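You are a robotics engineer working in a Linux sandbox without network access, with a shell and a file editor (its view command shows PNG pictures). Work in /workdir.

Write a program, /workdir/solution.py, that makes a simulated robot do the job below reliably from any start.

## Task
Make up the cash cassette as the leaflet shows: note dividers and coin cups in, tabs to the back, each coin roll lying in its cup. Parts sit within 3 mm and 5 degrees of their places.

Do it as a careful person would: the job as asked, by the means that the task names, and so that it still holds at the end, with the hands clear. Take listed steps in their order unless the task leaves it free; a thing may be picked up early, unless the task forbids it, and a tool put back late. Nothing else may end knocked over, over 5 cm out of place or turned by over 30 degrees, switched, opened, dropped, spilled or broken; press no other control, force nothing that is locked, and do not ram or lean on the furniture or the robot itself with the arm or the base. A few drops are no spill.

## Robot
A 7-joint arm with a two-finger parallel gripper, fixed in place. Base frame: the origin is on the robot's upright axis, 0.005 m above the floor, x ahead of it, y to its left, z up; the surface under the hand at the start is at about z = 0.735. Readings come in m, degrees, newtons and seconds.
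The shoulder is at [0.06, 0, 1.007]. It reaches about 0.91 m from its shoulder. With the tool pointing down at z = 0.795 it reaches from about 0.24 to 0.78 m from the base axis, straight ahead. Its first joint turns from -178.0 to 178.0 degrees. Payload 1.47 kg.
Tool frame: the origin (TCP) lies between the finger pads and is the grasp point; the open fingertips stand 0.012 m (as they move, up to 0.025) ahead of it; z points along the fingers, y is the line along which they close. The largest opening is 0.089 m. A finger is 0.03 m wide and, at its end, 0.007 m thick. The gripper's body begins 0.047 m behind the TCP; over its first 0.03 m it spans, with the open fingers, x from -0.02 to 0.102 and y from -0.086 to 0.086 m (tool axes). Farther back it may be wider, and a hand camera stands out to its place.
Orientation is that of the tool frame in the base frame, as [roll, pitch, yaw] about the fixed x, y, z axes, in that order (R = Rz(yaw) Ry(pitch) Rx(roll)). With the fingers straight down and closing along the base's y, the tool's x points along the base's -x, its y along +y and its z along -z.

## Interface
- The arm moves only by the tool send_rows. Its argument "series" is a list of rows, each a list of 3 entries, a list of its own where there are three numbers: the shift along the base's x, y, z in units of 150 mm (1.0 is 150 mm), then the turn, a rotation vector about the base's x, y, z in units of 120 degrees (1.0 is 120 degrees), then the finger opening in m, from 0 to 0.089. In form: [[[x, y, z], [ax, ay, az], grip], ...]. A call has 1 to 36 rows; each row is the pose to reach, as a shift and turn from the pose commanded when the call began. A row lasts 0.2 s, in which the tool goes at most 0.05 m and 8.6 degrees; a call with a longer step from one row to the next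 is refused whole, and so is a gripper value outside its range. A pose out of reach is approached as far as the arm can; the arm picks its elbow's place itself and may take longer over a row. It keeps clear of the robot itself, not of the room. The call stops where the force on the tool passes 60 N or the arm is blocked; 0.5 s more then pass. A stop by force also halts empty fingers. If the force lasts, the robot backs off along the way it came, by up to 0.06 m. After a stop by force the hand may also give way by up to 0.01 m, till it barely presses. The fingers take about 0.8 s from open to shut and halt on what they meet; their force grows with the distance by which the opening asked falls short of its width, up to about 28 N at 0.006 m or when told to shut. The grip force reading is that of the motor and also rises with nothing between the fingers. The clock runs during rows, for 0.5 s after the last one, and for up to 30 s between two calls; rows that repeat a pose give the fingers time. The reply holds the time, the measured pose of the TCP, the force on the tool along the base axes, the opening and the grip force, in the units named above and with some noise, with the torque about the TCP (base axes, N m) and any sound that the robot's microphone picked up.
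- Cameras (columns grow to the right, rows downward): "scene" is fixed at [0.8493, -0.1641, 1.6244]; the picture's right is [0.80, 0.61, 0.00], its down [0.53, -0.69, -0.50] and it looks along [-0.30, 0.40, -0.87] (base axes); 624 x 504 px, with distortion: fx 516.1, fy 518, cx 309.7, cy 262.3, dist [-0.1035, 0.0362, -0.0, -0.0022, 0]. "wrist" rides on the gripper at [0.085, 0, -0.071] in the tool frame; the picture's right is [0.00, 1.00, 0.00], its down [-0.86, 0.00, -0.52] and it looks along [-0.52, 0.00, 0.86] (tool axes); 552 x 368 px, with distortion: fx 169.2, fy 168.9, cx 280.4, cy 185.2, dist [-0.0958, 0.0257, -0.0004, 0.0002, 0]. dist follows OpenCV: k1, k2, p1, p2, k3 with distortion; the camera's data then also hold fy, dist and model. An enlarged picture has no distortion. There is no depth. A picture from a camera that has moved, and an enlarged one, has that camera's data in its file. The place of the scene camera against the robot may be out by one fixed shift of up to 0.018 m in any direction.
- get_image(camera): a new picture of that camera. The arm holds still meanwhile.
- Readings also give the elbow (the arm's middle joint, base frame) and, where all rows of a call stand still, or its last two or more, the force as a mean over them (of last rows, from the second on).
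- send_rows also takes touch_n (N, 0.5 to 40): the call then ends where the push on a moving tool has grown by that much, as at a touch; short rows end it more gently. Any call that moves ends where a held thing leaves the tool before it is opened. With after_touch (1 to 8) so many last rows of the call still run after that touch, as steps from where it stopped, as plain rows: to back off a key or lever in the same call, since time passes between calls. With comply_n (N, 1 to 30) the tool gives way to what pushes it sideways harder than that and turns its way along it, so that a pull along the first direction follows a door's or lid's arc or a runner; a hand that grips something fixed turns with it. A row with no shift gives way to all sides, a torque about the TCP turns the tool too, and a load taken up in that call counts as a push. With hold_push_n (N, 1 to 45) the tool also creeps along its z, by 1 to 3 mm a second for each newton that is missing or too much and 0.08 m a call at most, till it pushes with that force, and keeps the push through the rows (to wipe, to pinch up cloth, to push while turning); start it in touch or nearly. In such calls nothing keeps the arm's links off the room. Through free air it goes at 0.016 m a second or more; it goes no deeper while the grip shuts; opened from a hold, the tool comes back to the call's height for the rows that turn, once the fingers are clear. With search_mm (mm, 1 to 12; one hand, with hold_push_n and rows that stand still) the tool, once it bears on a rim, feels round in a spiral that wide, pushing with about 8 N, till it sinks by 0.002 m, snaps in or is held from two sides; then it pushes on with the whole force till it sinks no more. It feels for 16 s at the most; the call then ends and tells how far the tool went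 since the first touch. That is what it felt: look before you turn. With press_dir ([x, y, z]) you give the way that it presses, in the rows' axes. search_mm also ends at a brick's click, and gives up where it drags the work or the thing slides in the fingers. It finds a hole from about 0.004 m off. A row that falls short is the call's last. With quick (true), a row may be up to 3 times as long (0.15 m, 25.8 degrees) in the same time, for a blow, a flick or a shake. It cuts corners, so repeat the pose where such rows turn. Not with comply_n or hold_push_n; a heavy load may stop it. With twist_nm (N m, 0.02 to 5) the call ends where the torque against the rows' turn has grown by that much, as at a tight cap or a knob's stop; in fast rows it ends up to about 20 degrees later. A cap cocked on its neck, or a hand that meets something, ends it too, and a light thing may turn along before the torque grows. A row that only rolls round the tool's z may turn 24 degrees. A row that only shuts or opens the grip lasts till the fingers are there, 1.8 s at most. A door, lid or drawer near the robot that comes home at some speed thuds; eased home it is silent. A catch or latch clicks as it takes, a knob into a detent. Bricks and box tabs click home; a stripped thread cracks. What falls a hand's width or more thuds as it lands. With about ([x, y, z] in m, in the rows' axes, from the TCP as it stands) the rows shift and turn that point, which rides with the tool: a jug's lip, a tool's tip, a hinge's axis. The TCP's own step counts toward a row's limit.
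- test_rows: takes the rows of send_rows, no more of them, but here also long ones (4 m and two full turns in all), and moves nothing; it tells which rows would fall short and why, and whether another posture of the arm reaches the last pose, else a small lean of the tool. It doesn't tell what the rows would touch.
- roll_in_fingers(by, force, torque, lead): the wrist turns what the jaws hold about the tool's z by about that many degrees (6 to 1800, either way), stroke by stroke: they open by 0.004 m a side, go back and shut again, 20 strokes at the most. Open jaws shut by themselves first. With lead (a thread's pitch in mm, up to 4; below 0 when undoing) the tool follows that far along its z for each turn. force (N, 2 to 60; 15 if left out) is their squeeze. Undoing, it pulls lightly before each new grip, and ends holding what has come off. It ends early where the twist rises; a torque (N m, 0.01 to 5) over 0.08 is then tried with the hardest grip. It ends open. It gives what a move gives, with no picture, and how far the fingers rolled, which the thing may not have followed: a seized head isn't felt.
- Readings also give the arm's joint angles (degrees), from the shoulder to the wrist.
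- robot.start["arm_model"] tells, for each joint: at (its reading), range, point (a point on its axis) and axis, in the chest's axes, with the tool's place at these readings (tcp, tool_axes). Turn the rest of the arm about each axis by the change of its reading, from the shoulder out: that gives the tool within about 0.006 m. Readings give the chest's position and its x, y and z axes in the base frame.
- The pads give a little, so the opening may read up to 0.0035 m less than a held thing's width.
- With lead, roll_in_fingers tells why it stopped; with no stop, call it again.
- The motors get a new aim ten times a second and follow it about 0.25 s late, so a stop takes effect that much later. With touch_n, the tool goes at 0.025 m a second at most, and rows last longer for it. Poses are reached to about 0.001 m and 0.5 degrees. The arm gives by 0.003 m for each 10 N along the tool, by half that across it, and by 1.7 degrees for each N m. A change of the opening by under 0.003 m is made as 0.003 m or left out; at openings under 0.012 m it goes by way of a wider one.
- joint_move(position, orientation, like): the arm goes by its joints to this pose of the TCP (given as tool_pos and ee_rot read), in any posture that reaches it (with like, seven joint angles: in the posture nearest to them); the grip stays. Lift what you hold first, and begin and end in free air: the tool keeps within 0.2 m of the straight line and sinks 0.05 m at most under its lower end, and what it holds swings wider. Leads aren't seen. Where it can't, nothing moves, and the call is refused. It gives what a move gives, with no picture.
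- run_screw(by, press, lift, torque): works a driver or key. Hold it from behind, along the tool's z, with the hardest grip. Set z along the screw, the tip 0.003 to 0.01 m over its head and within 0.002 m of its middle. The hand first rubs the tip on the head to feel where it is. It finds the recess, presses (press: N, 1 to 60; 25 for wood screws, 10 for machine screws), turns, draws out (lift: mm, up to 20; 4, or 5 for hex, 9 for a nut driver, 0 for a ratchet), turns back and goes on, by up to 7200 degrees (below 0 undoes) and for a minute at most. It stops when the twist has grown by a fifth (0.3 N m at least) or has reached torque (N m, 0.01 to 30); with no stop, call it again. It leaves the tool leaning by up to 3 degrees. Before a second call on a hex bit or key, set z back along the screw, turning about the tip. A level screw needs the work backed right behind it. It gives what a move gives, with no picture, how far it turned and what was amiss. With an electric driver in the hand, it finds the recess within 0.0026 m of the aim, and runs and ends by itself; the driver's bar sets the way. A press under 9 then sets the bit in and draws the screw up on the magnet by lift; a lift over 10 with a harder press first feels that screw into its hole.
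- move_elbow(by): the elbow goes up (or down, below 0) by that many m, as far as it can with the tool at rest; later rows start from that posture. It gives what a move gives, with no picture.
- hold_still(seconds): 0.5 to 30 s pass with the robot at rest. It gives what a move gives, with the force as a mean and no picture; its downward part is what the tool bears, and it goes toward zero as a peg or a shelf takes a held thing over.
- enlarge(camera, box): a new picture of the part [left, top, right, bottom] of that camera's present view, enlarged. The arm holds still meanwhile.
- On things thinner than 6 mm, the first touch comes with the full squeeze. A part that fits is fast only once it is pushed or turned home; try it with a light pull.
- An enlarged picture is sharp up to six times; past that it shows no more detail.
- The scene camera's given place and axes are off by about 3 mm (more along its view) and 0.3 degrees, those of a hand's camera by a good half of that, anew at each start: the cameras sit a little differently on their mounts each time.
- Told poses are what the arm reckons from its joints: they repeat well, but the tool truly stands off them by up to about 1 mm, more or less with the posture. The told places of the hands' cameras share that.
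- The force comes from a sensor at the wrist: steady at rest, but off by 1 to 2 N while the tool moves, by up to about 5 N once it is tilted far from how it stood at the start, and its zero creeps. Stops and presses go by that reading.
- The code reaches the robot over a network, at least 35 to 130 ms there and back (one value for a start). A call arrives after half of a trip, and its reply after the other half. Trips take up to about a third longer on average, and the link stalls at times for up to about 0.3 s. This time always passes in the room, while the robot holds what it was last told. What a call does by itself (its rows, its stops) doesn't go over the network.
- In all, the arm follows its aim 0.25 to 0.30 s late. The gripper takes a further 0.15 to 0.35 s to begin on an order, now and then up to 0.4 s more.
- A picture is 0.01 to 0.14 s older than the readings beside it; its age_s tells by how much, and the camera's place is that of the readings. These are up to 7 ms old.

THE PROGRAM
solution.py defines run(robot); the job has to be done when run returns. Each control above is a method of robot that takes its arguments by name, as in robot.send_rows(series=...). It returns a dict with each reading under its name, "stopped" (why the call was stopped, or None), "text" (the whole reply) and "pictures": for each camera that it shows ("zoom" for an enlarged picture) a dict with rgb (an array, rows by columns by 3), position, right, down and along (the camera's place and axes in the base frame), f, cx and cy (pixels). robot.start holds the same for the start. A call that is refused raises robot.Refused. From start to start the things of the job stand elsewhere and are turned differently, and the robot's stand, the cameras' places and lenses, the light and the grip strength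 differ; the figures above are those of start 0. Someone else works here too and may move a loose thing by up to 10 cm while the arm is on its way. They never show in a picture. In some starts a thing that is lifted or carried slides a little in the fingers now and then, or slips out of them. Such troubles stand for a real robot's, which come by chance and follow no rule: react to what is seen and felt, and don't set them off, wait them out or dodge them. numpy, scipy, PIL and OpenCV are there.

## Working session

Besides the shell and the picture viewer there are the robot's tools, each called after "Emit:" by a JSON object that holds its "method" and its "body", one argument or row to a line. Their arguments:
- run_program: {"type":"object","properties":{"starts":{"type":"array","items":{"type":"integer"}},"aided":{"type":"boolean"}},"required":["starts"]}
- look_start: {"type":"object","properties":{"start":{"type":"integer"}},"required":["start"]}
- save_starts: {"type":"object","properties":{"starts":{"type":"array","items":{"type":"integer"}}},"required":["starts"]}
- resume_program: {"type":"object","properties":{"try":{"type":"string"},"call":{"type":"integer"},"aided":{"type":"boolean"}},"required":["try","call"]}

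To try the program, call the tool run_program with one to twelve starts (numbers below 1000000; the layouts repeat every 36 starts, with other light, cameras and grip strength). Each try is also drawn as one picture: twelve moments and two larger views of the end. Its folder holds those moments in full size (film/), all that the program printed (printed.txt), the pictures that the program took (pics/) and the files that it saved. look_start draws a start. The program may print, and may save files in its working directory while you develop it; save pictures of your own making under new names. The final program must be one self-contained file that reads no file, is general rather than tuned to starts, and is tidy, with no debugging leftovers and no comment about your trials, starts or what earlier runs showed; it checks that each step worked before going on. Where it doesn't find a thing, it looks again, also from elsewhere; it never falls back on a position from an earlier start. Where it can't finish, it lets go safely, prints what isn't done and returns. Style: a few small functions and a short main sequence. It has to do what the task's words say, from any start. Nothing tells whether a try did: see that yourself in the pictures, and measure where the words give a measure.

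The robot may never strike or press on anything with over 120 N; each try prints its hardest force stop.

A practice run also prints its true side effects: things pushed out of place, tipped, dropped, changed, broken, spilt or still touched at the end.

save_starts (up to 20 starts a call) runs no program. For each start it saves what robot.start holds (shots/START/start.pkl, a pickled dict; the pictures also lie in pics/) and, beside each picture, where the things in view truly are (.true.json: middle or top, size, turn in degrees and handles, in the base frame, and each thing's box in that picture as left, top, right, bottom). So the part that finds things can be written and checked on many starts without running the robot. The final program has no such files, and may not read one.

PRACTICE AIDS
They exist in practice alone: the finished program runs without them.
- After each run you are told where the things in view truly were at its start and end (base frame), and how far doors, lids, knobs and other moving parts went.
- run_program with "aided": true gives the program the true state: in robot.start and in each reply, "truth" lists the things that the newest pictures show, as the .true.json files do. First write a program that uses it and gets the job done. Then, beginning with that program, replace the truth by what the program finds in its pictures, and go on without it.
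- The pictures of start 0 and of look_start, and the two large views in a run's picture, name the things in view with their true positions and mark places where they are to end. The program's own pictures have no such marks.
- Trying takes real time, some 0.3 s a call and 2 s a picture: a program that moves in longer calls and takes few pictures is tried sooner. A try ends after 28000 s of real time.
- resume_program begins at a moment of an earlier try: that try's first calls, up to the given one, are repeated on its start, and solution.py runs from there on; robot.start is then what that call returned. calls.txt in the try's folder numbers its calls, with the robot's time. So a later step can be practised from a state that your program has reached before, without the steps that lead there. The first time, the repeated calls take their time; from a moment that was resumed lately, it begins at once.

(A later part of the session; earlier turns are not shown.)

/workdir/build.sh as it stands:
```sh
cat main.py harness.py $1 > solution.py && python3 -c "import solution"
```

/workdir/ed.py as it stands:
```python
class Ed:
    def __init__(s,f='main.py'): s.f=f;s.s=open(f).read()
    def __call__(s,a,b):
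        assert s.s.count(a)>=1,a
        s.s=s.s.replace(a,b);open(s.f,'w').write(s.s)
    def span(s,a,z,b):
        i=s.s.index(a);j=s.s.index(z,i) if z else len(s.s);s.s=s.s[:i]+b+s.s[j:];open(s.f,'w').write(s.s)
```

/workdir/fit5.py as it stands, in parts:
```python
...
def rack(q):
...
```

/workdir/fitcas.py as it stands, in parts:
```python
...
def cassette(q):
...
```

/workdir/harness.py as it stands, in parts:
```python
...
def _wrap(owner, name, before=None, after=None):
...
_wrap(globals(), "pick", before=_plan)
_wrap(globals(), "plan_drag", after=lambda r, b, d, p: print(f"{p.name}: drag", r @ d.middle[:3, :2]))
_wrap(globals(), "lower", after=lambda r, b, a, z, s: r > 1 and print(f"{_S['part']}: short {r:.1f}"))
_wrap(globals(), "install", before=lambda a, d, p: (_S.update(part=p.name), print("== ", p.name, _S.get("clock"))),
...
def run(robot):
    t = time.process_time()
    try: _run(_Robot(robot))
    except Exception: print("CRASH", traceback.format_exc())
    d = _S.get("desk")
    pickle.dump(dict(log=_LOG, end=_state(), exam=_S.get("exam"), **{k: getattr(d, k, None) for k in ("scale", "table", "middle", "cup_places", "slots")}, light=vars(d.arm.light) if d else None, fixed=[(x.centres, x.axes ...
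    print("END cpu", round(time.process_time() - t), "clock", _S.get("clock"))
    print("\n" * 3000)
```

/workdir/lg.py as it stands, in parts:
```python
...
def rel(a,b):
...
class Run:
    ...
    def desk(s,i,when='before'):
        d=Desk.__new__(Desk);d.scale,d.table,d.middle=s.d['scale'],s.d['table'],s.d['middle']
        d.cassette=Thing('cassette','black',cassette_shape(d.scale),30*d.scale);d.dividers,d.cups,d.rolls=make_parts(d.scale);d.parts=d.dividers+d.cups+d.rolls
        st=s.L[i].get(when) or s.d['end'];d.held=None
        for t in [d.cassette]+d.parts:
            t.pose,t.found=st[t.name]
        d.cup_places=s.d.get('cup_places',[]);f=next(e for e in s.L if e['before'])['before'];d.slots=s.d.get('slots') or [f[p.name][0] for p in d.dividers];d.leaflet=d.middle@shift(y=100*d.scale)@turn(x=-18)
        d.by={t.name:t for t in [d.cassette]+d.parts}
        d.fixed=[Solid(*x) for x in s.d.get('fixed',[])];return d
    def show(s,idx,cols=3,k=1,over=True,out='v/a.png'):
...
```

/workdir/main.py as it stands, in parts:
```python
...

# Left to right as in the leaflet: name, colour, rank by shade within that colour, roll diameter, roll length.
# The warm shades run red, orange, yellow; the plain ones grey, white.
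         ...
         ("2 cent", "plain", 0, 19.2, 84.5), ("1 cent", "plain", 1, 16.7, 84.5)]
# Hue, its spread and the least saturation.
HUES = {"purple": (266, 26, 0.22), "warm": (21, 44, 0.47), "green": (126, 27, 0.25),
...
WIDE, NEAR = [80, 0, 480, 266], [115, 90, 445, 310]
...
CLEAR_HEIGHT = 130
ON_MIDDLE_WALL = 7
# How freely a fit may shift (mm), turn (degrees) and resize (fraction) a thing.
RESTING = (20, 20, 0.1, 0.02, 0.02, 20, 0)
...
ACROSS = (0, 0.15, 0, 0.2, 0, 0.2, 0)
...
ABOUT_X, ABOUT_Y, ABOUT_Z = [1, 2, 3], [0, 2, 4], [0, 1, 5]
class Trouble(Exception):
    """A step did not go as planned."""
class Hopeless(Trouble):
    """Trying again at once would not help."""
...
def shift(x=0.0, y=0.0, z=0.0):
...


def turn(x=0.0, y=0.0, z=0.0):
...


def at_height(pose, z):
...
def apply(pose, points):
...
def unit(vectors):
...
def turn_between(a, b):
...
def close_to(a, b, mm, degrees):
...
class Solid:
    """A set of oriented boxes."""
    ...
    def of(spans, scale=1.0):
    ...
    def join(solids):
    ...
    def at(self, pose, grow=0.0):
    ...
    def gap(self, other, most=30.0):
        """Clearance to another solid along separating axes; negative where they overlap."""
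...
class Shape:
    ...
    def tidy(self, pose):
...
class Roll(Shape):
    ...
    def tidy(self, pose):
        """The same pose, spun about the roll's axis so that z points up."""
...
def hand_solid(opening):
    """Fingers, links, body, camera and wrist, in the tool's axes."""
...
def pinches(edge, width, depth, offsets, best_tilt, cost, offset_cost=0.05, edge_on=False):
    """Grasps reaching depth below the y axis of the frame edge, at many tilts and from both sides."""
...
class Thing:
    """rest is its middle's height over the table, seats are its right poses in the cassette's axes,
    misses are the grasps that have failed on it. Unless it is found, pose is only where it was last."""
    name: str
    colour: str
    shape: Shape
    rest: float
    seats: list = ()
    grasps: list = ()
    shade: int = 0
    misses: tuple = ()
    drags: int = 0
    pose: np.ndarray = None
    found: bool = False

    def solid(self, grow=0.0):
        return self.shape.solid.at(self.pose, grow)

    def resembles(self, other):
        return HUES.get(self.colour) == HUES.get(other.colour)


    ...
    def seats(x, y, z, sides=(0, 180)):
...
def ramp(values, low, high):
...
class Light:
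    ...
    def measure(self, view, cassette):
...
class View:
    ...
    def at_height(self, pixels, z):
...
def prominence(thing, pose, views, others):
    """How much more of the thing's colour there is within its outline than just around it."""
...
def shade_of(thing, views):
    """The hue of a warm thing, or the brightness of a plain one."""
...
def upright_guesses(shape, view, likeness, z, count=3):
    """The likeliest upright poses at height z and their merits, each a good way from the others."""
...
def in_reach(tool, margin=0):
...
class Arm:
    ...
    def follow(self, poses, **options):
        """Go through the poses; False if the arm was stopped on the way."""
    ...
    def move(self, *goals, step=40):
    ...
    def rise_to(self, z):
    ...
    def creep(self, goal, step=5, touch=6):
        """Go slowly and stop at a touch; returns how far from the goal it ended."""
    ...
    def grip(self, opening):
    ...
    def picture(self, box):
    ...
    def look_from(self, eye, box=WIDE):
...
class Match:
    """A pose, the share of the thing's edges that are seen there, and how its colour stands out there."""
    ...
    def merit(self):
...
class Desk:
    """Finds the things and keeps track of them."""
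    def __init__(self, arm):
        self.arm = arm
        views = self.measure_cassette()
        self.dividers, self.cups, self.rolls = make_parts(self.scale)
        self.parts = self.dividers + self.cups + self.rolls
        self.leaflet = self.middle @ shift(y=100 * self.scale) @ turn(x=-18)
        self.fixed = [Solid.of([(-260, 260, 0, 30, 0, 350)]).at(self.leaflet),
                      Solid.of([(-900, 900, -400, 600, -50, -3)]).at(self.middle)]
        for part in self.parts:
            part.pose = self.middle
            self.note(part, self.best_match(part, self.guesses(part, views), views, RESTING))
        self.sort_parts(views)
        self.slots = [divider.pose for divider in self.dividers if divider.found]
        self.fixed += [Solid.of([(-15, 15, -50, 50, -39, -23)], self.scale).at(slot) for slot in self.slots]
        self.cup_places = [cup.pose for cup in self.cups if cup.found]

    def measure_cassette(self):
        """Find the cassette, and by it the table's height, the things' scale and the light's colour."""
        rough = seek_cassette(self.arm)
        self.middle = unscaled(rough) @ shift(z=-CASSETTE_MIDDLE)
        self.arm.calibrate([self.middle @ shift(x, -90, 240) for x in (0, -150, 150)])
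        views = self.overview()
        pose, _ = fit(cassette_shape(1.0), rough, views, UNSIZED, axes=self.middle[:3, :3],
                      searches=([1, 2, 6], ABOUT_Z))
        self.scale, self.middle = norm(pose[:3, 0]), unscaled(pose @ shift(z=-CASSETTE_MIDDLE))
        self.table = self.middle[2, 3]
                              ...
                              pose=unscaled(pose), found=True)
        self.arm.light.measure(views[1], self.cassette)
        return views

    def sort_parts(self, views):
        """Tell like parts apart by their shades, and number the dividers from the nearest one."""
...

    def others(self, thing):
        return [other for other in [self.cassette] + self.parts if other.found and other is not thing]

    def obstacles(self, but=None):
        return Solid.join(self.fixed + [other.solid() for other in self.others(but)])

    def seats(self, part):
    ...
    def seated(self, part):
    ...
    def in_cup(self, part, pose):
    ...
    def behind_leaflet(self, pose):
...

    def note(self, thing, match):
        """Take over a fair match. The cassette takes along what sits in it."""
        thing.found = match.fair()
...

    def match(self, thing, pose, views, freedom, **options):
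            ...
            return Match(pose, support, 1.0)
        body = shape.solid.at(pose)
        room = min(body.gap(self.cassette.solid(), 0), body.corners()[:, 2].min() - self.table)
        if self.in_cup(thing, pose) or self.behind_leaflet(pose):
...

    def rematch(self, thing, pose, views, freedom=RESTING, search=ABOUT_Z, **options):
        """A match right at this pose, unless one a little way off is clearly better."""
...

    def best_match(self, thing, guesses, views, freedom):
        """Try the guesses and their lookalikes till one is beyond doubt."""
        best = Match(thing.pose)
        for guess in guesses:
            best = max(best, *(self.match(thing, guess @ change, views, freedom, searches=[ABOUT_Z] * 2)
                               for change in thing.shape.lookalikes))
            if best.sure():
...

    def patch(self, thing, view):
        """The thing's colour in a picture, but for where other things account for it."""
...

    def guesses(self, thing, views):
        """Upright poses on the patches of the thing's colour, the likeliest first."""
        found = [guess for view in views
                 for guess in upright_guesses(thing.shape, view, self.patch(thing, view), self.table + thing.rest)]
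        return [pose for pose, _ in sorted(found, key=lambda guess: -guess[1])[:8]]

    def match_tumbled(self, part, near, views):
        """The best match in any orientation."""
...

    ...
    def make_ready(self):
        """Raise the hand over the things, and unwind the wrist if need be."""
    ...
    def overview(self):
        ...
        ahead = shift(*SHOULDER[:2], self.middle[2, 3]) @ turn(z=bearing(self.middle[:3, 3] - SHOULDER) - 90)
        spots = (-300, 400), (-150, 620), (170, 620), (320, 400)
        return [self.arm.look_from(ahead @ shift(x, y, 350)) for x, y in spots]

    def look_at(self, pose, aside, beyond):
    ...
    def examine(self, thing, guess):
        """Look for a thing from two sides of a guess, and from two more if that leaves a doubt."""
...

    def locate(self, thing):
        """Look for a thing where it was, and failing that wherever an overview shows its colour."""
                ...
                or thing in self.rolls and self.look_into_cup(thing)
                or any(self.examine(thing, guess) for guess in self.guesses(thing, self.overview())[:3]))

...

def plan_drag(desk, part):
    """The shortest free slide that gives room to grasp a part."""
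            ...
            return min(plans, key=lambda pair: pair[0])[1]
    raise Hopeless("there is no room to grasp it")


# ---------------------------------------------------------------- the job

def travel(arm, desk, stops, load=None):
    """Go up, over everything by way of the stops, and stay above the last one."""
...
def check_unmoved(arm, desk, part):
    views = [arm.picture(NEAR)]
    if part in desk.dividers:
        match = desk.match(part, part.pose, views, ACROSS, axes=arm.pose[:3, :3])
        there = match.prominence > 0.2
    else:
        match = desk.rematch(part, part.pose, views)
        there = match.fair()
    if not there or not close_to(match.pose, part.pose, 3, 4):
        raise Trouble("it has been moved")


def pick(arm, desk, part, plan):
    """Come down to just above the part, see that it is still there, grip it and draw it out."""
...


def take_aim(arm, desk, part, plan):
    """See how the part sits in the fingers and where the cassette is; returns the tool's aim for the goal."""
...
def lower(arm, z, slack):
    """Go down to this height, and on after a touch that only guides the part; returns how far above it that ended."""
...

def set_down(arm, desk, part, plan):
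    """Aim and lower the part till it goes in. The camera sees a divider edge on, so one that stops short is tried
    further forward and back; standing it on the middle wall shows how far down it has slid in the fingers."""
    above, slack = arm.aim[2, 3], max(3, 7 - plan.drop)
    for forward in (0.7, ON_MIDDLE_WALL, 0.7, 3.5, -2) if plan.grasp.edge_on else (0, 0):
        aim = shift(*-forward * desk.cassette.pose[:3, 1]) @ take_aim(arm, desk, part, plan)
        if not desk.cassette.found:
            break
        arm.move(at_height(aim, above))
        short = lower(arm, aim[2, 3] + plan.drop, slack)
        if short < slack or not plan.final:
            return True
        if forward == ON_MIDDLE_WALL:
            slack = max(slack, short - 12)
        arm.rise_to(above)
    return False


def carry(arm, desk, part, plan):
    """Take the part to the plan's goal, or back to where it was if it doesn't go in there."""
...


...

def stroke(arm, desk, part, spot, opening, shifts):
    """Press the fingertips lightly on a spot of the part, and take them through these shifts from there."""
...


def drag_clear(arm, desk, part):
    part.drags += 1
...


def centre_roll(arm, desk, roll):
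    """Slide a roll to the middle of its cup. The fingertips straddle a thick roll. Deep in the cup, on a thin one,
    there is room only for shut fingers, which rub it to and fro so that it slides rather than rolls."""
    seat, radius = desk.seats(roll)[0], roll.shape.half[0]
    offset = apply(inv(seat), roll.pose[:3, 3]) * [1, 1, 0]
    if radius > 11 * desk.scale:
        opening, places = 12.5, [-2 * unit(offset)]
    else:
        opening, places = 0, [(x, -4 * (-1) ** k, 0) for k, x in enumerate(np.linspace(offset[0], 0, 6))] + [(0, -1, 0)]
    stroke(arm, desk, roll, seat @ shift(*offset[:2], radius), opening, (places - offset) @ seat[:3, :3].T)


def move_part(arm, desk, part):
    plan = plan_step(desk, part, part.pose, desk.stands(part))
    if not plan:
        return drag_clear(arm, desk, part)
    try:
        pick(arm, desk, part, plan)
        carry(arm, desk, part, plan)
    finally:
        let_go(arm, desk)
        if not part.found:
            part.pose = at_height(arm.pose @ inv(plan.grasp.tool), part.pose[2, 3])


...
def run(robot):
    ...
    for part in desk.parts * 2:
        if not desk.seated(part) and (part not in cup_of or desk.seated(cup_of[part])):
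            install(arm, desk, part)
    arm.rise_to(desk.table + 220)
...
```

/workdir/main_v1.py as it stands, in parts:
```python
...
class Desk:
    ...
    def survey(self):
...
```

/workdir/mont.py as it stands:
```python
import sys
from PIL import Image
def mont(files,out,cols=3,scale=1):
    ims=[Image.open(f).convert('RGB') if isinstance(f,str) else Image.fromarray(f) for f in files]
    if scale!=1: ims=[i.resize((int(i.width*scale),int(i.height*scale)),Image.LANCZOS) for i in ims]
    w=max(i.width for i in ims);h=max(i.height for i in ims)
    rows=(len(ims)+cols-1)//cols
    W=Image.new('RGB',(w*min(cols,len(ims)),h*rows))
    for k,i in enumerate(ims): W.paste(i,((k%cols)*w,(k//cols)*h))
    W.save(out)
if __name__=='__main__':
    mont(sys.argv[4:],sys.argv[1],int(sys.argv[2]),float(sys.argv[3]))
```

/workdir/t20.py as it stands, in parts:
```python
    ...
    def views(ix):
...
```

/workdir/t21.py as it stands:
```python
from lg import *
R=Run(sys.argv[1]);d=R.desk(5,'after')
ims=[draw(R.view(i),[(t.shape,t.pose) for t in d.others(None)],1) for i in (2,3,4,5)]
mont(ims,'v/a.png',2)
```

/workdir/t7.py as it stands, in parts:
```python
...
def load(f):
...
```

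```bash
cd /workdir && cat > e1.py <<'EOF'
from ed import Ed
rep=Ed('main.py')
rep("    drags: int = 0\n","")
rep.span("def plan_drag(desk, part):","# ---------------------------------------------------------------- the job","")
rep.span("def drag_clear(arm, desk, part):","def centre_roll(","")
rep("        return drag_clear(arm, desk, part)\n",'        raise Hopeless("there is no room to grasp it")\n')
# survey
rep.span("        for part in self.parts:\n            part.pose = self.middle\n","    def measure_cassette(self):",
'''        self.slots, self.rack = [], []
        self.survey(self.dividers, views)
        found = [divider for divider in self.dividers if divider.found]
        self.slots = sorted((divider.pose for divider in found), key=lambda pose: norm(pose[:2, 3]))
        for divider, slot in zip(found, self.slots):
            divider.pose = slot
            self.rack.append(Solid.of([(-15, 15, -50, 50, 0, 16)], self.scale).at(at_height(slot, self.table)))
        self.survey(self.cups, views)
        self.survey(self.rolls, views)
        self.cup_places = [cup.pose for cup in self.cups if cup.found]

''')
rep.span("    def sort_parts(self, views):","    def others(self, thing):",
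'''    def survey(self, parts, views):
        """Find parts of one kind in the overview, or else from close by, and tell them apart by their shades."""
        for part in parts:
            self.note(part, self.best_match(part, self.guesses(part, views), views, RESTING))
        for part in parts:
            if not part.found:
                self.search(part, views)
        for colour in ("warm", "plain"):
            group = [part for part in parts if part.colour == colour]
            seen = [(shade_of(part, views), part.pose) for part in group if part.found]
            owners = min(itertools.permutations(group, len(seen)),
                         key=lambda order: sum((part.shade - shade) ** 2 for part, (shade, _) in zip(order, seen)))
            for part in group:
                part.found = part in owners
            for part, (_, pose) in zip(owners, seen):
                part.pose = at_height(pose, self.table + part.rest)

''')
rep("Solid.join(self.fixed + [other.solid() for other in self.others(but)])","Solid.join(self.fixed + self.rack + [other.solid() for other in self.others(but)])")
rep.span("        body = shape.solid.at(pose)\n","    def rematch(",
'''        return Match(shape.tidy(pose), support * self.room_for(thing, pose), prominence(thing, pose, views, others))

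''')
rep("    def note(self, thing, match):",
'''    def room_for(self, part, pose):
        """From 0 to 1, how well the part could lie in the open there, with all else where it is."""
        others, body = self.others(part), part.shape.solid.at(pose)
        if (self.in_cup(part, pose) or self.behind_leaflet(pose)
                or any(other.shape is part.shape and close_to(other.pose, pose, 20, 360) for other in others)):
            return 0.0
        solids = self.fixed[1:] + [other.solid() for other in others] + ([] if part in self.dividers else self.rack)
        return ramp(body.gap(Solid.join(solids), 0), -8, -4)

    def note(self, thing, match):''')
rep.span("    def best_match(self, thing, guesses, views, freedom):","    def patch(",
'''    def best_match(self, thing, guesses, views, freedom):
        """The best match at any of the guesses and their lookalikes."""
        return max((self.match(thing, guess @ change, views, freedom, searches=[ABOUT_Z] * 2)
                    for guess in guesses for change in thing.shape.lookalikes), default=Match(thing.pose))

''')
rep.span("        found = [guess for view in views\n","    def match_tumbled(",
'''        found, distinct = [], []
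        for view in views:
            found += upright_guesses(thing.shape, view, self.patch(thing, view), self.table + thing.rest)
        for pose, _ in sorted(found, key=lambda guess: -guess[1]):
            if not self.behind_leaflet(pose) and not any(close_to(pose, other, 8, 15) for other in distinct):
                distinct.append(pose)
        return distinct[:8]

''')
rep("    def locate(self, thing):",
'''    def search(self, thing, views):
        """Look closely at the places that are most like the thing in these views."""
        matches = [self.best_match(thing, [guess], views, RESTING) for guess in self.guesses(thing, views)]
        return any(self.examine(thing, match.pose) for match in sorted(matches, reverse=True)[:3])

    def locate(self, thing):''')
rep("any(self.examine(thing, guess) for guess in self.guesses(thing, self.overview())[:3]))","self.search(thing, self.overview()))")
rep=Ed('harness.py')
rep('''_wrap(globals(), "plan_drag", after=lambda r, b, d, p: print(f"{p.name}: drag", r @ d.middle[:3, :2]))\n''','')
rep('for x in getattr(d, "fixed", [])]','for x in getattr(d, "fixed", []) + getattr(d, "rack", [])]')
rep=Ed('lg.py')
rep("s.d.get('fixed',[])];return d","s.d.get('fixed',[])];d.fixed,d.rack=d.fixed[:2],d.fixed[2:];return d")
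EOF
PYTHONPATH=. python3 e1.py; grep -n "pose: np.ndarray = None" main.py; python3 - <<'EOF'
import pickle,glob
for r in sorted(glob.glob('/workdir/runs/*/log.pkl')):
    d=pickle.load(open(r,'rb'))
    if isinstance(d,dict): print(r[14:-8],len(d['log']),d['log'][2]['truth'] is not None,end=' | ')
EOF
```

```text
362:    pose: np.ndarray = None
008_start37 24 True | 008_start41 22 True | 008_start45 25 True | 009_start38 57 True | 009_start41 36 True | 009_start43 41 True | 009_start44 81 True | 009_start45 80 True | 009_start46 42 True | 009_start47 47 True | 009_start48 46 True | 010_start38 118 True | 010_start41 117 True | 010_start43 227 True | 010_start44 112 True | 010_start45 123 True | 010_start46 130 True | 010_start47 134 True | 010_start48 111 True | 011_start43 21 True | 011_start44 22 True | 012_start50 141 True | 012_start51 189 True | 012_start52 138 True | 012_start53 157 True | 012_start55 223 True | 012_start56 200 True | 012_start57 199 True | 012_start58 147 True | 013_start55 116 True | 013_start57 124 True | 013_start58 165 True | 013_start59 131 True | 013_start60 122 True | 013_start61 148 True | 014_start58 22 True | 015_start58 3 True | 016_start58 28 True | 017_start58 48 True | 018_start50 67 True | 018_start51 125 True | 018_start52 141 True | 018_start53 85 True | 018_start55 147 True | 018_start56 183 True | 019_start50 127 True | 019_start51 86 True | 019_start52 49 True | 019_start53 84 True | 019_start55 59 True | 019_start56 71 True | 020_start100 113 False | 020_start101 124 False | 020_start102 115 False | 020_start103 191 False | 020_start104 121 False | 020_start105 183 False | 020_start106 231 False | 020_start107 130 False | 
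```

```bash
cd /workdir && cat > e1.py <<'EOF'
from ed import Ed
rep=Ed('main.py')
rep("        self.slots, self.rack = [], []\n","        self.slots, self.rack = [], []\n        for part in self.parts:\n            part.pose = self.middle\n")
rep.span("# Left to right as in the leaflet","# Hue, its spread",
'''# Left to right as in the leaflet: name, colour, shade, roll diameter, roll length.
# The shade is the hue of a warm colour (yellow, orange, red) or the brightness of a plain one (grey, white).
COINS = [("2 euro", "purple", 0, 26.2, 56.0), ("1 euro", "warm", 45, 23.7, 59.3),
         ("50 cent", "green", 0, 24.7, 96.2), ("20 cent", "warm", 23, 22.7, 86.6),
         ("10 cent", "blue", 0, 20.2, 78.2), ("5 cent", "warm", 3, 21.7, 84.5),
         ("2 cent", "plain", 0.5, 19.2, 84.5), ("1 cent", "plain", 0.9, 16.7, 84.5)]
''')
rep("    shade: int = 0\n","    shade: float = 0\n")
EOF
PYTHONPATH=. python3 e1.py
cat > t22.py <<'EOF'
from lg import *
class A: pass
runs=sys.argv[1:]
for r in runs:
    R=Run(r);old=R.desk(6);V=[R.view(i) for i in (2,3,4,5)];out=[];sh=[]
    def mc(d):
        d.scale,d.table,d.middle,d.cassette=old.scale,old.table,old.middle,old.cassette;return V
    Desk.measure_cassette=mc;Desk.search=lambda d,p,v: out.append('SEARCH '+p.name)
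    if not hasattr(Desk,'n0'): Desk.n0=Desk.note;Desk.b0=Desk.best_match;main.s0=main.shade_of
    def bm(d,t,g,v,f):
        ms=sorted((d.b0(t,[x],v,f) for x in g),reverse=True) or [Match(t.pose)]
        ph=[m for m in ms if not any(norm(m.pose[:2,3]-o.pose[:2,3])<25 for o in old.parts if o.found)]
        if ph and ph[0].merit()>.2: out.append(f'phantom {t.name} {ph[0].support:.2f}/{ph[0].prominence:.2f} at {rel(d.middle,ph[0].pose)[:2]} vs {ms[0].merit():.2f}')
        if ms[0].merit()<.4: out.append(f'weak {t.name} {ms[0].support:.2f}/{ms[0].prominence:.2f}')
        return ms[0]
    Desk.best_match=bm
    main.shade_of=lambda t,v:(sh.append(main.s0(t,v)),sh[-1])[1]
    t0=time.time();d=Desk(A());t0=time.time()-t0
    for p in d.parts:
        o=old.by[p.name]
        if p.found and (norm(p.pose[:3,3]-o.pose[:3,3])>2 or 'cup' in p.name and norm(turn_between(p.pose,o.pose))>5): out.append(f'DIFF {p.name} {rel(o.pose,p.pose)[[0,1,5]]}')
    print(r,f'{t0:.0f}s',[sorted(np.round(sh[a:b],k).tolist()) for a,b,k in ((0,3,0),(3,5,2),(5,8,0),(8,10,2))].__repr__().replace('.0,',',').replace('.0]',']') if 0 else ' '.join('/'.join(f'{x:.{k}f}' for x in sorted(sh[a:b])) for a,b,k in ((0,3,0),(3,5,2),(5,8,0),(8,10,2))),'; '.join(out),flush=True)
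EOF
export OMP_NUM_THREADS=1; (python3 t22.py 020_start{100,101,102,103,104,105,106,107} 013_start{55,57,58} > v/o1.txt 2>&1 &  python3 t22.py 013_start{59,60,61} 012_start{50,51,52,53,56} 010_start{38,41,43} > v/o2.txt 2>&1; wait); cat v/o1.txt v/o2.txt
```

```text
020_start100 15s -4/16/39 0.37/0.81 1/22/44 0.72/1.12 phantom 2 cent cup 0.38/0.55 at [-326.3 -343.1] vs 0.57; phantom 1 cent cup 0.38/0.55 at [-326.3 -343.1] vs 0.45; phantom 50 cent roll 0.68/0.33 at [-194.3 -251.3] vs 0.50; phantom 20 cent roll 0.62/0.34 at [  90.8 -236.9] vs 0.56; phantom 10 cent roll 0.66/0.36 at [ 182.3 -254.7] vs 0.54; phantom 2 cent roll 0.56/0.56 at [ 176.5 -369.7] vs 0.63; phantom 1 cent roll 0.70/0.44 at [-345.8 -366.2] vs 0.32; weak 1 cent roll 0.60/0.54; DIFF 1 euro roll [ 0.1 22.8 -0. ]; DIFF 20 cent roll [ -0.1 -13.9   0.1]; DIFF 1 cent roll [  5.8  -0.4 -10.1]
020_start101 20s 15/29/50 0.40/0.77 -5/19/44 0.72/1.01 phantom 1 euro cup 0.51/0.48 at [270.1 -76.8] vs 0.79; phantom 20 cent cup 0.46/0.48 at [-285.3 -164. ] vs 0.70; phantom 1 cent cup 0.49/0.44 at [273.4  88.4] vs 0.74; phantom 10 cent roll 0.70/0.48 at [ 199.4 -244.6] vs 0.57; phantom 1 cent roll 0.51/0.47 at [ 460.2 -288.7] vs 0.68
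020_start102 21s 9/25/47 0.46/0.92 10/28/49 0.83/1.15 phantom 2 euro cup 0.55/0.53 at [-275.2   52.6] vs 0.74; phantom 2 cent cup 0.46/0.62 at [272.3  67.2] vs 0.85; phantom 1 cent cup 0.46/0.62 at [272.3  67.2] vs 0.73; weak 50 cent roll 0.90/0.43; phantom 20 cent roll 0.71/0.63 at [  61.  -191.5] vs 0.92; phantom 1 cent roll 0.53/0.46 at [-274.1  168. ] vs 0.54
020_start103 20s -8/13/36 0.38/0.74 -5/17/39 0.69/1.07 phantom note divider 1 0.54/0.73 at [446.6  42.9] vs 0.44; phantom note divider 2 0.54/0.73 at [446.6  42.9] vs 0.41; phantom note divider 3 0.54/0.73 at [446.6  42.9] vs 0.40; weak note divider 3 0.54/0.73; SEARCH note divider 3; weak 50 cent roll 0.81/0.47; phantom 5 cent roll 0.68/0.36 at [437.7  41.9] vs 0.58; phantom 2 cent roll 0.58/0.36 at [-209.4 -356.6] vs 0.58
020_start104 21s -5/16/39 0.40/0.80 -2/20/44 0.65/0.94 phantom 2 euro cup 0.43/0.56 at [-269.8   59.5] vs 0.71; phantom 50 cent cup 0.58/0.63 at [366.1  61. ] vs 0.65; phantom 20 cent cup 0.52/0.53 at [-303.5 -139.6] vs 0.73; phantom 50 cent roll 0.59/0.36 at [-199.4 -150.2] vs 0.49; phantom 10 cent roll 0.52/0.39 at [ 204.5 -202.6] vs 0.54; phantom 2 cent roll 0.51/0.56 at [-237.5  212.1] vs 0.67; phantom 1 cent roll 0.59/0.49 at [-220.9 -337.4] vs 0.64; DIFF 1 euro roll [  0.1 -15.4   0.6]; DIFF 20 cent roll [  0.2 -13.3  -0.1]
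020_start105 21s -1/18/41 0.42/0.80 3/22/45 0.62/0.89 phantom note divider 1 0.54/0.75 at [432.4 -57.7] vs 0.43; phantom note divider 2 0.54/0.75 at [432.4 -57.7] vs 0.42; phantom note divider 3 0.54/0.75 at [432.4 -57.7] vs 0.40; SEARCH note divider 3; phantom 50 cent cup 0.41/0.53 at [353.8 153.6] vs 0.55; phantom 10 cent roll 0.67/0.47 at [ 218.2 -241.5] vs 0.47
020_start106 20s 13/27/49 0.41/0.79 6/26/48 0.68/1.05 phantom 1 euro roll 0.66/0.60 at [ -86.5 -196.5] vs 0.83; phantom 20 cent roll 0.66/0.69 at [ -87.4 -208.6] vs 0.90; phantom 5 cent roll 0.92/0.75 at [ -87.5 -207.2] vs 0.69; DIFF 20 cent roll [318.7 217.7  11.7]; DIFF 5 cent roll [184.6  10.4 -11.2]
020_start107 21s -3/18/41 0.42/0.84 -3/20/43 0.76/1.11 phantom 2 euro cup 0.63/0.60 at [-264.7  -25.1] vs 0.74; phantom 50 cent roll 0.80/0.62 at [-190.1 -268.3] vs 0.49; phantom 20 cent roll 0.72/0.28 at [401.8  58.7] vs 0.92; phantom 10 cent roll 0.59/0.36 at [ 217.3 -139.4] vs 0.61; DIFF 50 cent roll [-1.5 69.9  2.5]
013_start55 22s 4/23/44 0.46/0.86 -6/17/41 0.70/1.10 phantom 2 cent roll 0.56/0.47 at [245.6 130.1] vs 0.51; phantom 1 cent roll 0.59/0.46 at [245.6 129.5] vs 0.65
013_start57 23s 1/20/43 0.50/0.96 0/21/44 0.75/1.13 phantom 2 euro cup 0.56/0.51 at [-252.9   34. ] vs 0.63; phantom 1 euro roll 0.54/0.55 at [  90.1 -250. ] vs 0.83; phantom 50 cent roll 0.68/0.56 at [-209.5 -224.4] vs 0.38; weak 50 cent roll 0.68/0.56; phantom 20 cent roll 0.48/0.62 at [ 103.  -251.3] vs 0.62; phantom 5 cent roll 0.48/0.67 at [ 101.3 -251.3] vs 0.70; DIFF 1 euro roll [-0.1 13.6  0.1]; DIFF 50 cent roll [-0.6 30.2 -3. ]; DIFF 20 cent roll [ -0.2 -12.6   1. ]
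013_start58 22s 10/25/47 0.43/0.87 7/26/47 0.82/1.25 phantom 1 euro cup 0.50/0.51 at [ 239.  -253.8] vs 0.81; phantom 20 cent cup 0.58/0.44 at [-304.2 -198.9] vs 0.74; phantom 10 cent cup 0.49/0.60 at [-327.2    7.2] vs 0.67; phantom 5 cent cup 0.58/0.44 at [-304.2 -198.9] vs 0.73; phantom 50 cent roll 0.58/0.51 at [-218.  -196.7] vs 0.61; phantom 10 cent roll 0.73/0.49 at [ 168.6 -219. ] vs 0.68
013_start59 20s 9/25/47 0.49/0.92 4/24/47 0.81/1.23 phantom 2 euro cup 0.55/0.55 at [-247.4   78.6] vs 0.72; phantom 2 cent cup 0.49/0.42 at [-246.   158.1] vs 0.62; phantom 1 cent cup 0.49/0.42 at [-246.   158.1] vs 0.44; phantom 50 cent roll 0.72/0.51 at [-202.2 -196.3] vs 0.39; weak 50 cent roll 0.89/0.44; phantom 1 cent roll 0.55/0.40 at [  86.4 -276.3] vs 0.52; DIFF 20 cent cup [   0.    -0.6 -179.9]; DIFF 1 euro roll [ 0.1 13.3  0.5]; DIFF 20 cent roll [ -0.1 -12.9   0.6]
013_start60 18s -6/15/40 0.36/0.76 4/24/45 0.80/1.29 phantom 2 euro cup 0.46/0.53 at [-266.1   25.5] vs 0.60; phantom 1 euro cup 0.56/0.53 at [ 263.1 -249.6] vs 0.68; phantom 50 cent roll 0.74/0.56 at [-224.5 -253.1] vs 0.56; phantom 1 cent roll 0.61/0.56 at [ 543.  -315.3] vs 0.50; DIFF 1 euro roll [ 0.  13.1 -0.5]; DIFF 20 cent roll [ -0.  -13.7   0.8]
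013_start61 21s 8/24/45 0.34/0.67 -9/14/38 0.63/0.98 weak note divider 1 0.74/0.47; weak note divider 2 0.69/0.50; weak note divider 3 0.64/0.46; phantom 20 cent cup 0.43/0.57 at [-298.   -40.4] vs 0.70; phantom 2 cent cup 0.43/0.51 at [237.8 196.5] vs 0.64; phantom 1 cent cup 0.43/0.51 at [237.8 196.5] vs 0.57; phantom 2 cent roll 0.48/0.48 at [240.8 197.5] vs 0.51; DIFF 1 euro roll [ 0.3 13.4  0.1]; DIFF 20 cent roll [  0.1 -12.6   0. ]
012_start50 23s 10/26/48 0.43/0.84 1/11/28 1.13 phantom 2 euro cup 0.56/0.48 at [-289.4  -12.3] vs 0.66; phantom 1 euro cup 0.44/0.53 at [-275.4  -76.7] vs 0.70; phantom 50 cent cup 0.34/0.60 at [349.8 135.4] vs 0.71; weak 5 cent roll 0.52/0.71; phantom 2 cent roll 0.48/0.45 at [-260.   193.7] vs 0.56; phantom 1 cent roll 0.52/0.46 at [-249.5  194.4] vs 0.73; SEARCH 5 cent roll; DIFF 20 cent roll [ 0.2 12.5  0.2]
012_start51 19s 6/23/45 0.41/0.81 5/25/47 0.67/1.10 phantom 1 euro cup 0.53/0.58 at [ 272.9 -134.5] vs 0.77; phantom 50 cent cup 0.48/0.70 at [346.5  11.4] vs 0.70; phantom 20 cent cup 0.46/0.49 at [-296.3  -98.4] vs 0.77; phantom 5 cent cup 0.46/0.50 at [-347.8 -248.9] vs 0.55; phantom 50 cent roll 0.79/0.48 at [-196.5 -251.2] vs 0.53; phantom 2 cent roll 0.48/0.57 at [ 538.  -335.4] vs 0.52; phantom 1 cent roll 0.55/0.60 at [ 534.4 -334. ] vs 0.51; DIFF 1 euro roll [-0.  14.4  0.1]; DIFF 20 cent roll [ -0.2 -13.4   0.5]
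012_start52 23s 14/29/49 0.40/0.73 -4/19/42 0.66/0.96 phantom 2 euro cup 0.51/0.62 at [-278.9   60.6] vs 0.76; phantom 1 euro cup 0.44/0.47 at [ 278. -111.] vs 0.78; phantom 20 cent cup 0.47/0.58 at [-312.2  -78.4] vs 0.69; phantom 50 cent roll 0.70/0.41 at [-210.3 -260.5] vs 0.37; weak 50 cent roll 0.90/0.41; phantom 10 cent roll 0.69/0.47 at [ 207.1 -237.6] vs 0.59
012_start53 23s -4/18/42 0.38/0.75 12/30/51 0.69/1.03 phantom 2 euro cup 0.57/0.41 at [-273.   -18.1] vs 0.68; phantom 20 cent cup 0.43/0.56 at [-263.8  -80. ] vs 0.69; phantom 2 cent cup 0.47/0.52 at [-261.7  170.3] vs 0.75; phantom 1 cent cup 0.47/0.52 at [-261.7  170.3] vs 0.67; phantom 50 cent roll 0.88/0.54 at [-200.9 -260.1] vs 0.61; phantom 2 cent roll 0.49/0.44 at [-273.2  152.7] vs 0.62; phantom 1 cent roll 0.52/0.45 at [-273.2  152. ] vs 0.43; DIFF 1 euro roll [ 0.1 14.   0.3]; DIFF 20 cent roll [ -0.3 -13.7   0.3]; DIFF 2 cent roll [ 3.6  0.8 -0.7]; DIFF 1 cent roll [ 4.5 -0.  -0.1]
012_start56 22s -7/15/39 0.38/0.75 -0/22/43 0.66/0.98 phantom 1 euro cup 0.56/0.58 at [ 256.6 -104.5] vs 0.73; phantom 20 cent cup 0.50/0.49 at [-311.2 -129. ] vs 0.70; phantom 2 cent cup 0.50/0.56 at [279.7  24. ] vs 0.76; phantom 1 cent cup 0.50/0.56 at [279.7  24. ] vs 0.67; phantom 2 cent roll 0.55/0.46 at [ 410.9 -359.3] vs 0.65; phantom 1 cent roll 0.71/0.46 at [-285.5 -332.1] vs 0.58
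010_start38 21s 11/25/47 0.39/0.78 8/26/47 0.73/1.10 phantom 2 euro cup 0.59/0.51 at [-277.8   17.6] vs 0.71; phantom 1 euro cup 0.59/0.54 at [ 268.8 -103.3] vs 0.82; phantom 50 cent cup 0.48/0.63 at [334.3  67.4] vs 0.67; phantom 10 cent roll 0.66/0.46 at [ 179.1 -216.4] vs 0.62; phantom 1 cent roll 0.51/0.52 at [ 407.6 -349.4] vs 0.56; DIFF 20 cent cup [  0.2   0.2 179.9]
010_start41 26s 2/20/43 0.39/0.74 -4/19/42 0.72/1.19 phantom 2 cent roll 0.67/0.45 at [-232.6 -312.8] vs 0.42; phantom 1 cent roll 0.67/0.45 at [-232.7 -312. ] vs 0.51; DIFF 2 cent roll [-4.6  1.  -0.8]; DIFF 1 cent roll [-2.6 -1.5 -0.2]
010_start43 20s -4/17/40 0.42/0.85 -8/16/40 0.71/1.11 phantom 1 euro cup 0.37/0.62 at [-269.8 -127.9] vs 0.81; phantom 50 cent cup 0.50/0.62 at [341.9 107.1] vs 0.64; phantom 20 cent cup 0.37/0.62 at [-269.8 -127.9] vs 0.75; phantom 5 cent cup 0.37/0.62 at [-269.8 -127.9] vs 0.62; phantom 2 cent roll 0.54/0.41 at [-278.9 -286.2] vs 0.45; phantom 1 cent roll 0.59/0.54 at [-242.9 -284.7] vs 0.44; DIFF 20 cent cup [  0.    1.3 179.8]; DIFF 2 euro roll [ 0.1 -2.7  0. ]; DIFF 2 cent roll [-9.6  0.1 -0.6]
```

```bash
cd /workdir && cat > e1.py <<'EOF'
from ed import Ed
rep=Ed('main.py')
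rep('''        spots = (-300, 400), (-150, 620), (170, 620), (320, 400)
        return [self.arm.look_from(ahead @ shift(x, y, 350)) for x, y in spots]
''','''        spots = (110, 430, -25), (-110, 430, -25), (-300, 400, 0), (-150, 620, 0), (170, 620, 0), (320, 400, 0)
        return [self.arm.look_from(ahead @ shift(x, y, 350) @ turn(x=lean)) for x, y, lean in spots]
''')
rep("self.arm.light.measure(views[1], self.cassette)","self.arm.light.measure(views[3], self.cassette)")
rep('''        for part in parts:
            self.note(part, self.best_match(''','''        for part in sorted(parts, key=lambda part: -part.shape.half.max()):
            self.note(part, self.best_match(''')
rep("Find parts of one kind in the overview, or else from close by, and tell them apart by their shades.","Find the parts, long ones first, in the overview or else from close by; tell them apart by shade.")
rep.span("    views = [arm.picture(NEAR)]\n","def pick(",
'''    views = [arm.picture(NEAR)]
    if part in desk.dividers:
        match = desk.match(part, part.pose, views, ACROSS, axes=arm.pose[:3, :3])
    else:
        match = desk.rematch(part, part.pose, views)
    there = match.prominence > 0.2 and (match.support > 0.35 or part in desk.dividers)
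    if not there or not close_to(match.pose, part.pose, 6.5, 6):
        raise Trouble("it has been moved")


''')
rep.span("def set_down(","def carry(",
'''def set_down(arm, desk, part, plan):
    """Aim and lower the part till it goes in; where it stops short, try a little to each side.
    Standing a divider on the middle wall shows how far down it has slid in the fingers."""
    above, slack = arm.aim[2, 3], max(3, 7 - plan.drop)
    for nudge in DIVIDER_NUDGES if plan.grasp.edge_on else NUDGES:
        aim = shift(*desk.cassette.pose[:3, :2] @ nudge) @ take_aim(arm, desk, part, plan)
        if not desk.cassette.found:
            break
        arm.move(at_height(aim, above))
        short = lower(arm, aim[2, 3] + plan.drop, slack)
        if short < slack or not plan.final:
            return True
        if nudge == ON_MIDDLE_WALL:
            slack = max(slack, short - 12)
        arm.rise_to(above)
    return False


''')
rep("ON_MIDDLE_WALL = 7\n",'''# Offsets from a seat, to the right and to the back, at which a part is tried in turn.
ON_MIDDLE_WALL = (0, -7)
NUDGES = [(0, 0), (0, 0), (-1.2, -0.8), (1.2, 0.8), (1.2, -0.8), (-1.2, 0.8)]
DIVIDER_NUDGES = [(0, -0.7), ON_MIDDLE_WALL, (0, -2), (0, -3.5), (0, 1.5), (1.3, -1), (-1.3, -1)]
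''')
rep.span("def stroke(","def move_part(",
'''def centre_roll(arm, desk, roll):
    """Slide a roll to the middle of its cup. The fingertips straddle a thick roll. Deep in the cup, on a thin one,
    there is room only for shut fingers, which rub it to and fro so that it slides rather than rolls."""
    seat, radius, others = desk.seats(roll)[0], roll.shape.half[0], desk.obstacles(but=roll)
    offset = apply(inv(seat), roll.pose[:3, 3])[:2]
    if radius > 11 * desk.scale:
        opening, places = 12.5, [-2 * unit(offset)]
    else:
        opening, places = 0, [(x, -4 * (-1) ** k) for k, x in enumerate(np.linspace(offset[0], 0, 6))] + [(0, -1)]
    touches = sorted(pinches(seat @ shift(*offset, radius), opening, 0, (0,), 0, 0), key=lambda touch: touch.cost)
    tool = min((touch.tool for touch in touches),
               key=lambda tool: (not in_reach(tool, margin=5), hand_solid(opening).at(tool).gap(others) < -3))
    desk.make_ready()
    arm.grip(opening)
    travel(arm, desk, [tool])
    arm.creep(shift(z=12) @ tool)
    if not 0.5 < arm.creep(shift(z=-7) @ tool, step=1, touch=3) < 14:
        raise Trouble("the fingertips do not find its top")
    way = [shift(*seat[:2, :2] @ (place - offset), -5) @ arm.aim for place in [offset, *places]]
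    arm.follow(arm.way(way + [shift(z=12) @ way[-1]], 2))


''')
EOF
PYTHONPATH=. python3 e1.py; grep -h -B0 "short" runs/01[2-9]*/printed.txt runs/020*/printed.txt | grep divider | awk '{printf "%s ", $NF}'; echo; grep -h "RESULT note" runs/020*/printed.txt | cut -c20-
```

```text
44.2 20.1 44.1 41.9 46.8 42.9 20.3 41.9 41.3 44.8 44.5 21.6 43.9 41.5 46.2 42.6 18.5 42.8 18.5 45.3 43.4 18.7 42.6 41.8 45.8 42.0 18.3 41.6 37.9 44.4 44.3 19.3 44.0 19.5 46.0 3.2 7.6 25.6 6.1 48.3 22.1 48.9 
 1 True [ 0.1  1.   0.8 -0.9 -0.2 -0.3]
 2 True [-0.1  0.2  0.5 -0.9 -0.1 -0.2]
 3 True [-0.   0.3  0.2  0.2 -0.1 -0.1]
 1 True [-0.1  0.2  0.7 -0.9  0.3 -0.2]
 2 True [-0.  -0.4 -0.1 -1.3  0.5 -0. ]
 3 True [-0.   0.8  0.8 -0.7  0.6  0.1]
 1 True [ 0.2  0.3  0.  -1.3 -0.7 -0.2]
 2 True [ 1.  -0.4 -0.3 -1.3  1.2  0.2]
 3 True [ 1.   1.1  0.4 -1.   2.6 -0.1]
 1 True [-0.2 -0.   0.  -1.5 -1.4 -0.6]
 2 True [-0.2 -0.1  0.1 -1.  -0.  -0.2]
 3 False [96.8 -0.3  0.  -0.4  2.7  0.2]
 3 False [95.4 -0.9  0.7 -0.9  5.3 -0.5]
 1 True [ 1.4 -0.5  0.  -0.6 -1.8 -0.1]
 2 True [ 1.9 -0.6  0.5 -1.6  1.8 -0.2]
 3 True [ 0.9 -1.3  0.5 -1.  -0.5 -0.3]
 1 True [-0.3  0.   0.4 -1.6  1.2 -0.2]
 2 True [ 1.  -0.1  0.1 -1.6  2.4 -0.4]
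 3 False [202.1  -0.5   0.6  -0.6  -2.5   0.2]
 3 False [203.4  -0.1   0.9  -1.1   3.5  -0.1]
 1 True [ 0.4  0.1 -0.  -2.2 -0.1  0.1]
 2 True [ 1.4  0.5  0.3 -1.8  2.6 -0.3]
 3 True [-0.5  1.5  0.5 -0.4  1.9  0.1]
 1 True [ 0.   0.2  0.2 -0.9 -0.3 -0.1]
 2 True [-0.2  0.1  0.3  0.8  0.1  0.1]
 3 True [ 1.1 -0.1  0.1 -1.   3.2  0.1]
```

```bash
cd /workdir && ls runs/020_start100 && cat > t23.py <<'EOF'
import pickle,glob,numpy as np
W=['two euro','one euro','fifty cent','twenty cent','ten cent','five cent','two cent','one cent']
N=['2 euro','1 euro','50 cent','20 cent','10 cent','5 cent','2 cent','1 cent']
for r in sorted(glob.glob('runs/01[23]*/log.pkl')):
    L=pickle.load(open(r,'rb'))['log'];o=[]
    for w,n in zip(W,N):
        idx=[i for i,e in enumerate(L) if e['part']==n+' roll']
        if not idx: continue
        off=[]
        for e in L[idx[-1]:]:
            T={t['name']:np.array(t['centre'])*1000 for t in e['truth'] or []}
            if w+' coin roll' in T and w+' coin cup' in T: off.append((T[w+' coin roll']-T[w+' coin cup'])[:2])
        if len(off)>1 and np.linalg.norm(off[0])<15: o.append(round(float(np.linalg.norm(off[-1]-off[0])),1))
    print(r[5:-8],o)
EOF
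python3 t23.py
```

```text
calls.txt
film
film.png
log.pkl
pics
printed.txt
solution.py
012_start50 [0.0, 0.0, 0.0, 0.0, 0.0, 0.0, 0.0]
012_start51 [0.0, 0.0, 0.0, 0.0, 0.0, 0.0]
012_start52 [0.0, 0.0, 0.0, 0.0, 0.0, 0.0]
012_start53 [0.0, 0.0, 0.0, 0.0, 0.0, 0.0, 0.0]
012_start55 [1.4, 1.0, 0.0, 0.0, 0.0, 0.0, 0.0]
012_start56 [0.0, 0.0, 0.0, 0.0, 0.0, 0.0]
012_start57 [0.0, 0.0, 0.0, 0.0, 0.0, 0.0]
012_start58 [0.0, 0.0, 0.0, 0.0, 0.0, 0.0, 0.0]
013_start55 [0.0, 0.0, 0.0, 0.0, 0.0, 0.0, 0.0]
013_start57 [0.0, 0.0, 0.0, 0.0, 0.0, 0.0, 0.0]
013_start58 [0.0, 0.0, 0.0, 0.0, 0.0, 0.0]
013_start59 [0.0, 0.0, 0.0, 0.0, 0.0, 0.0, 0.0]
013_start60 [0.0, 0.0, 0.0, 0.0, 0.0, 0.0, 0.0]
013_start61 [0.0, 0.0, 0.0, 0.0, 0.0, 0.0, 0.0]
```

```bash
cd /workdir && cat > e1.py <<'EOF'
from ed import Ed
rep=Ed('main.py')
rep('''        if not desk.seated(part) and (part not in cup_of or desk.seated(cup_of[part])):
''','''        if desk.seated(cup_of[part]) if part in cup_of else not desk.seated(part):
''')
EOF
PYTHONPATH=. python3 e1.py; sh build.sh && cp main.py main_v5.py; sed -i 's/R.desk(5,/R.desk(7,/; s/(2,3,4,5)/range(2,8)/; s/png.,2)/png'"'"',3)/' t21.py; cat t21.py
```

```text
from lg import *
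R=Run(sys.argv[1]);d=R.desk(7,'after')
ims=[draw(R.view(i),[(t.shape,t.pose) for t in d.others(None)],1) for i in range(2,8)]
mont(ims,'v/a.png',3)
```

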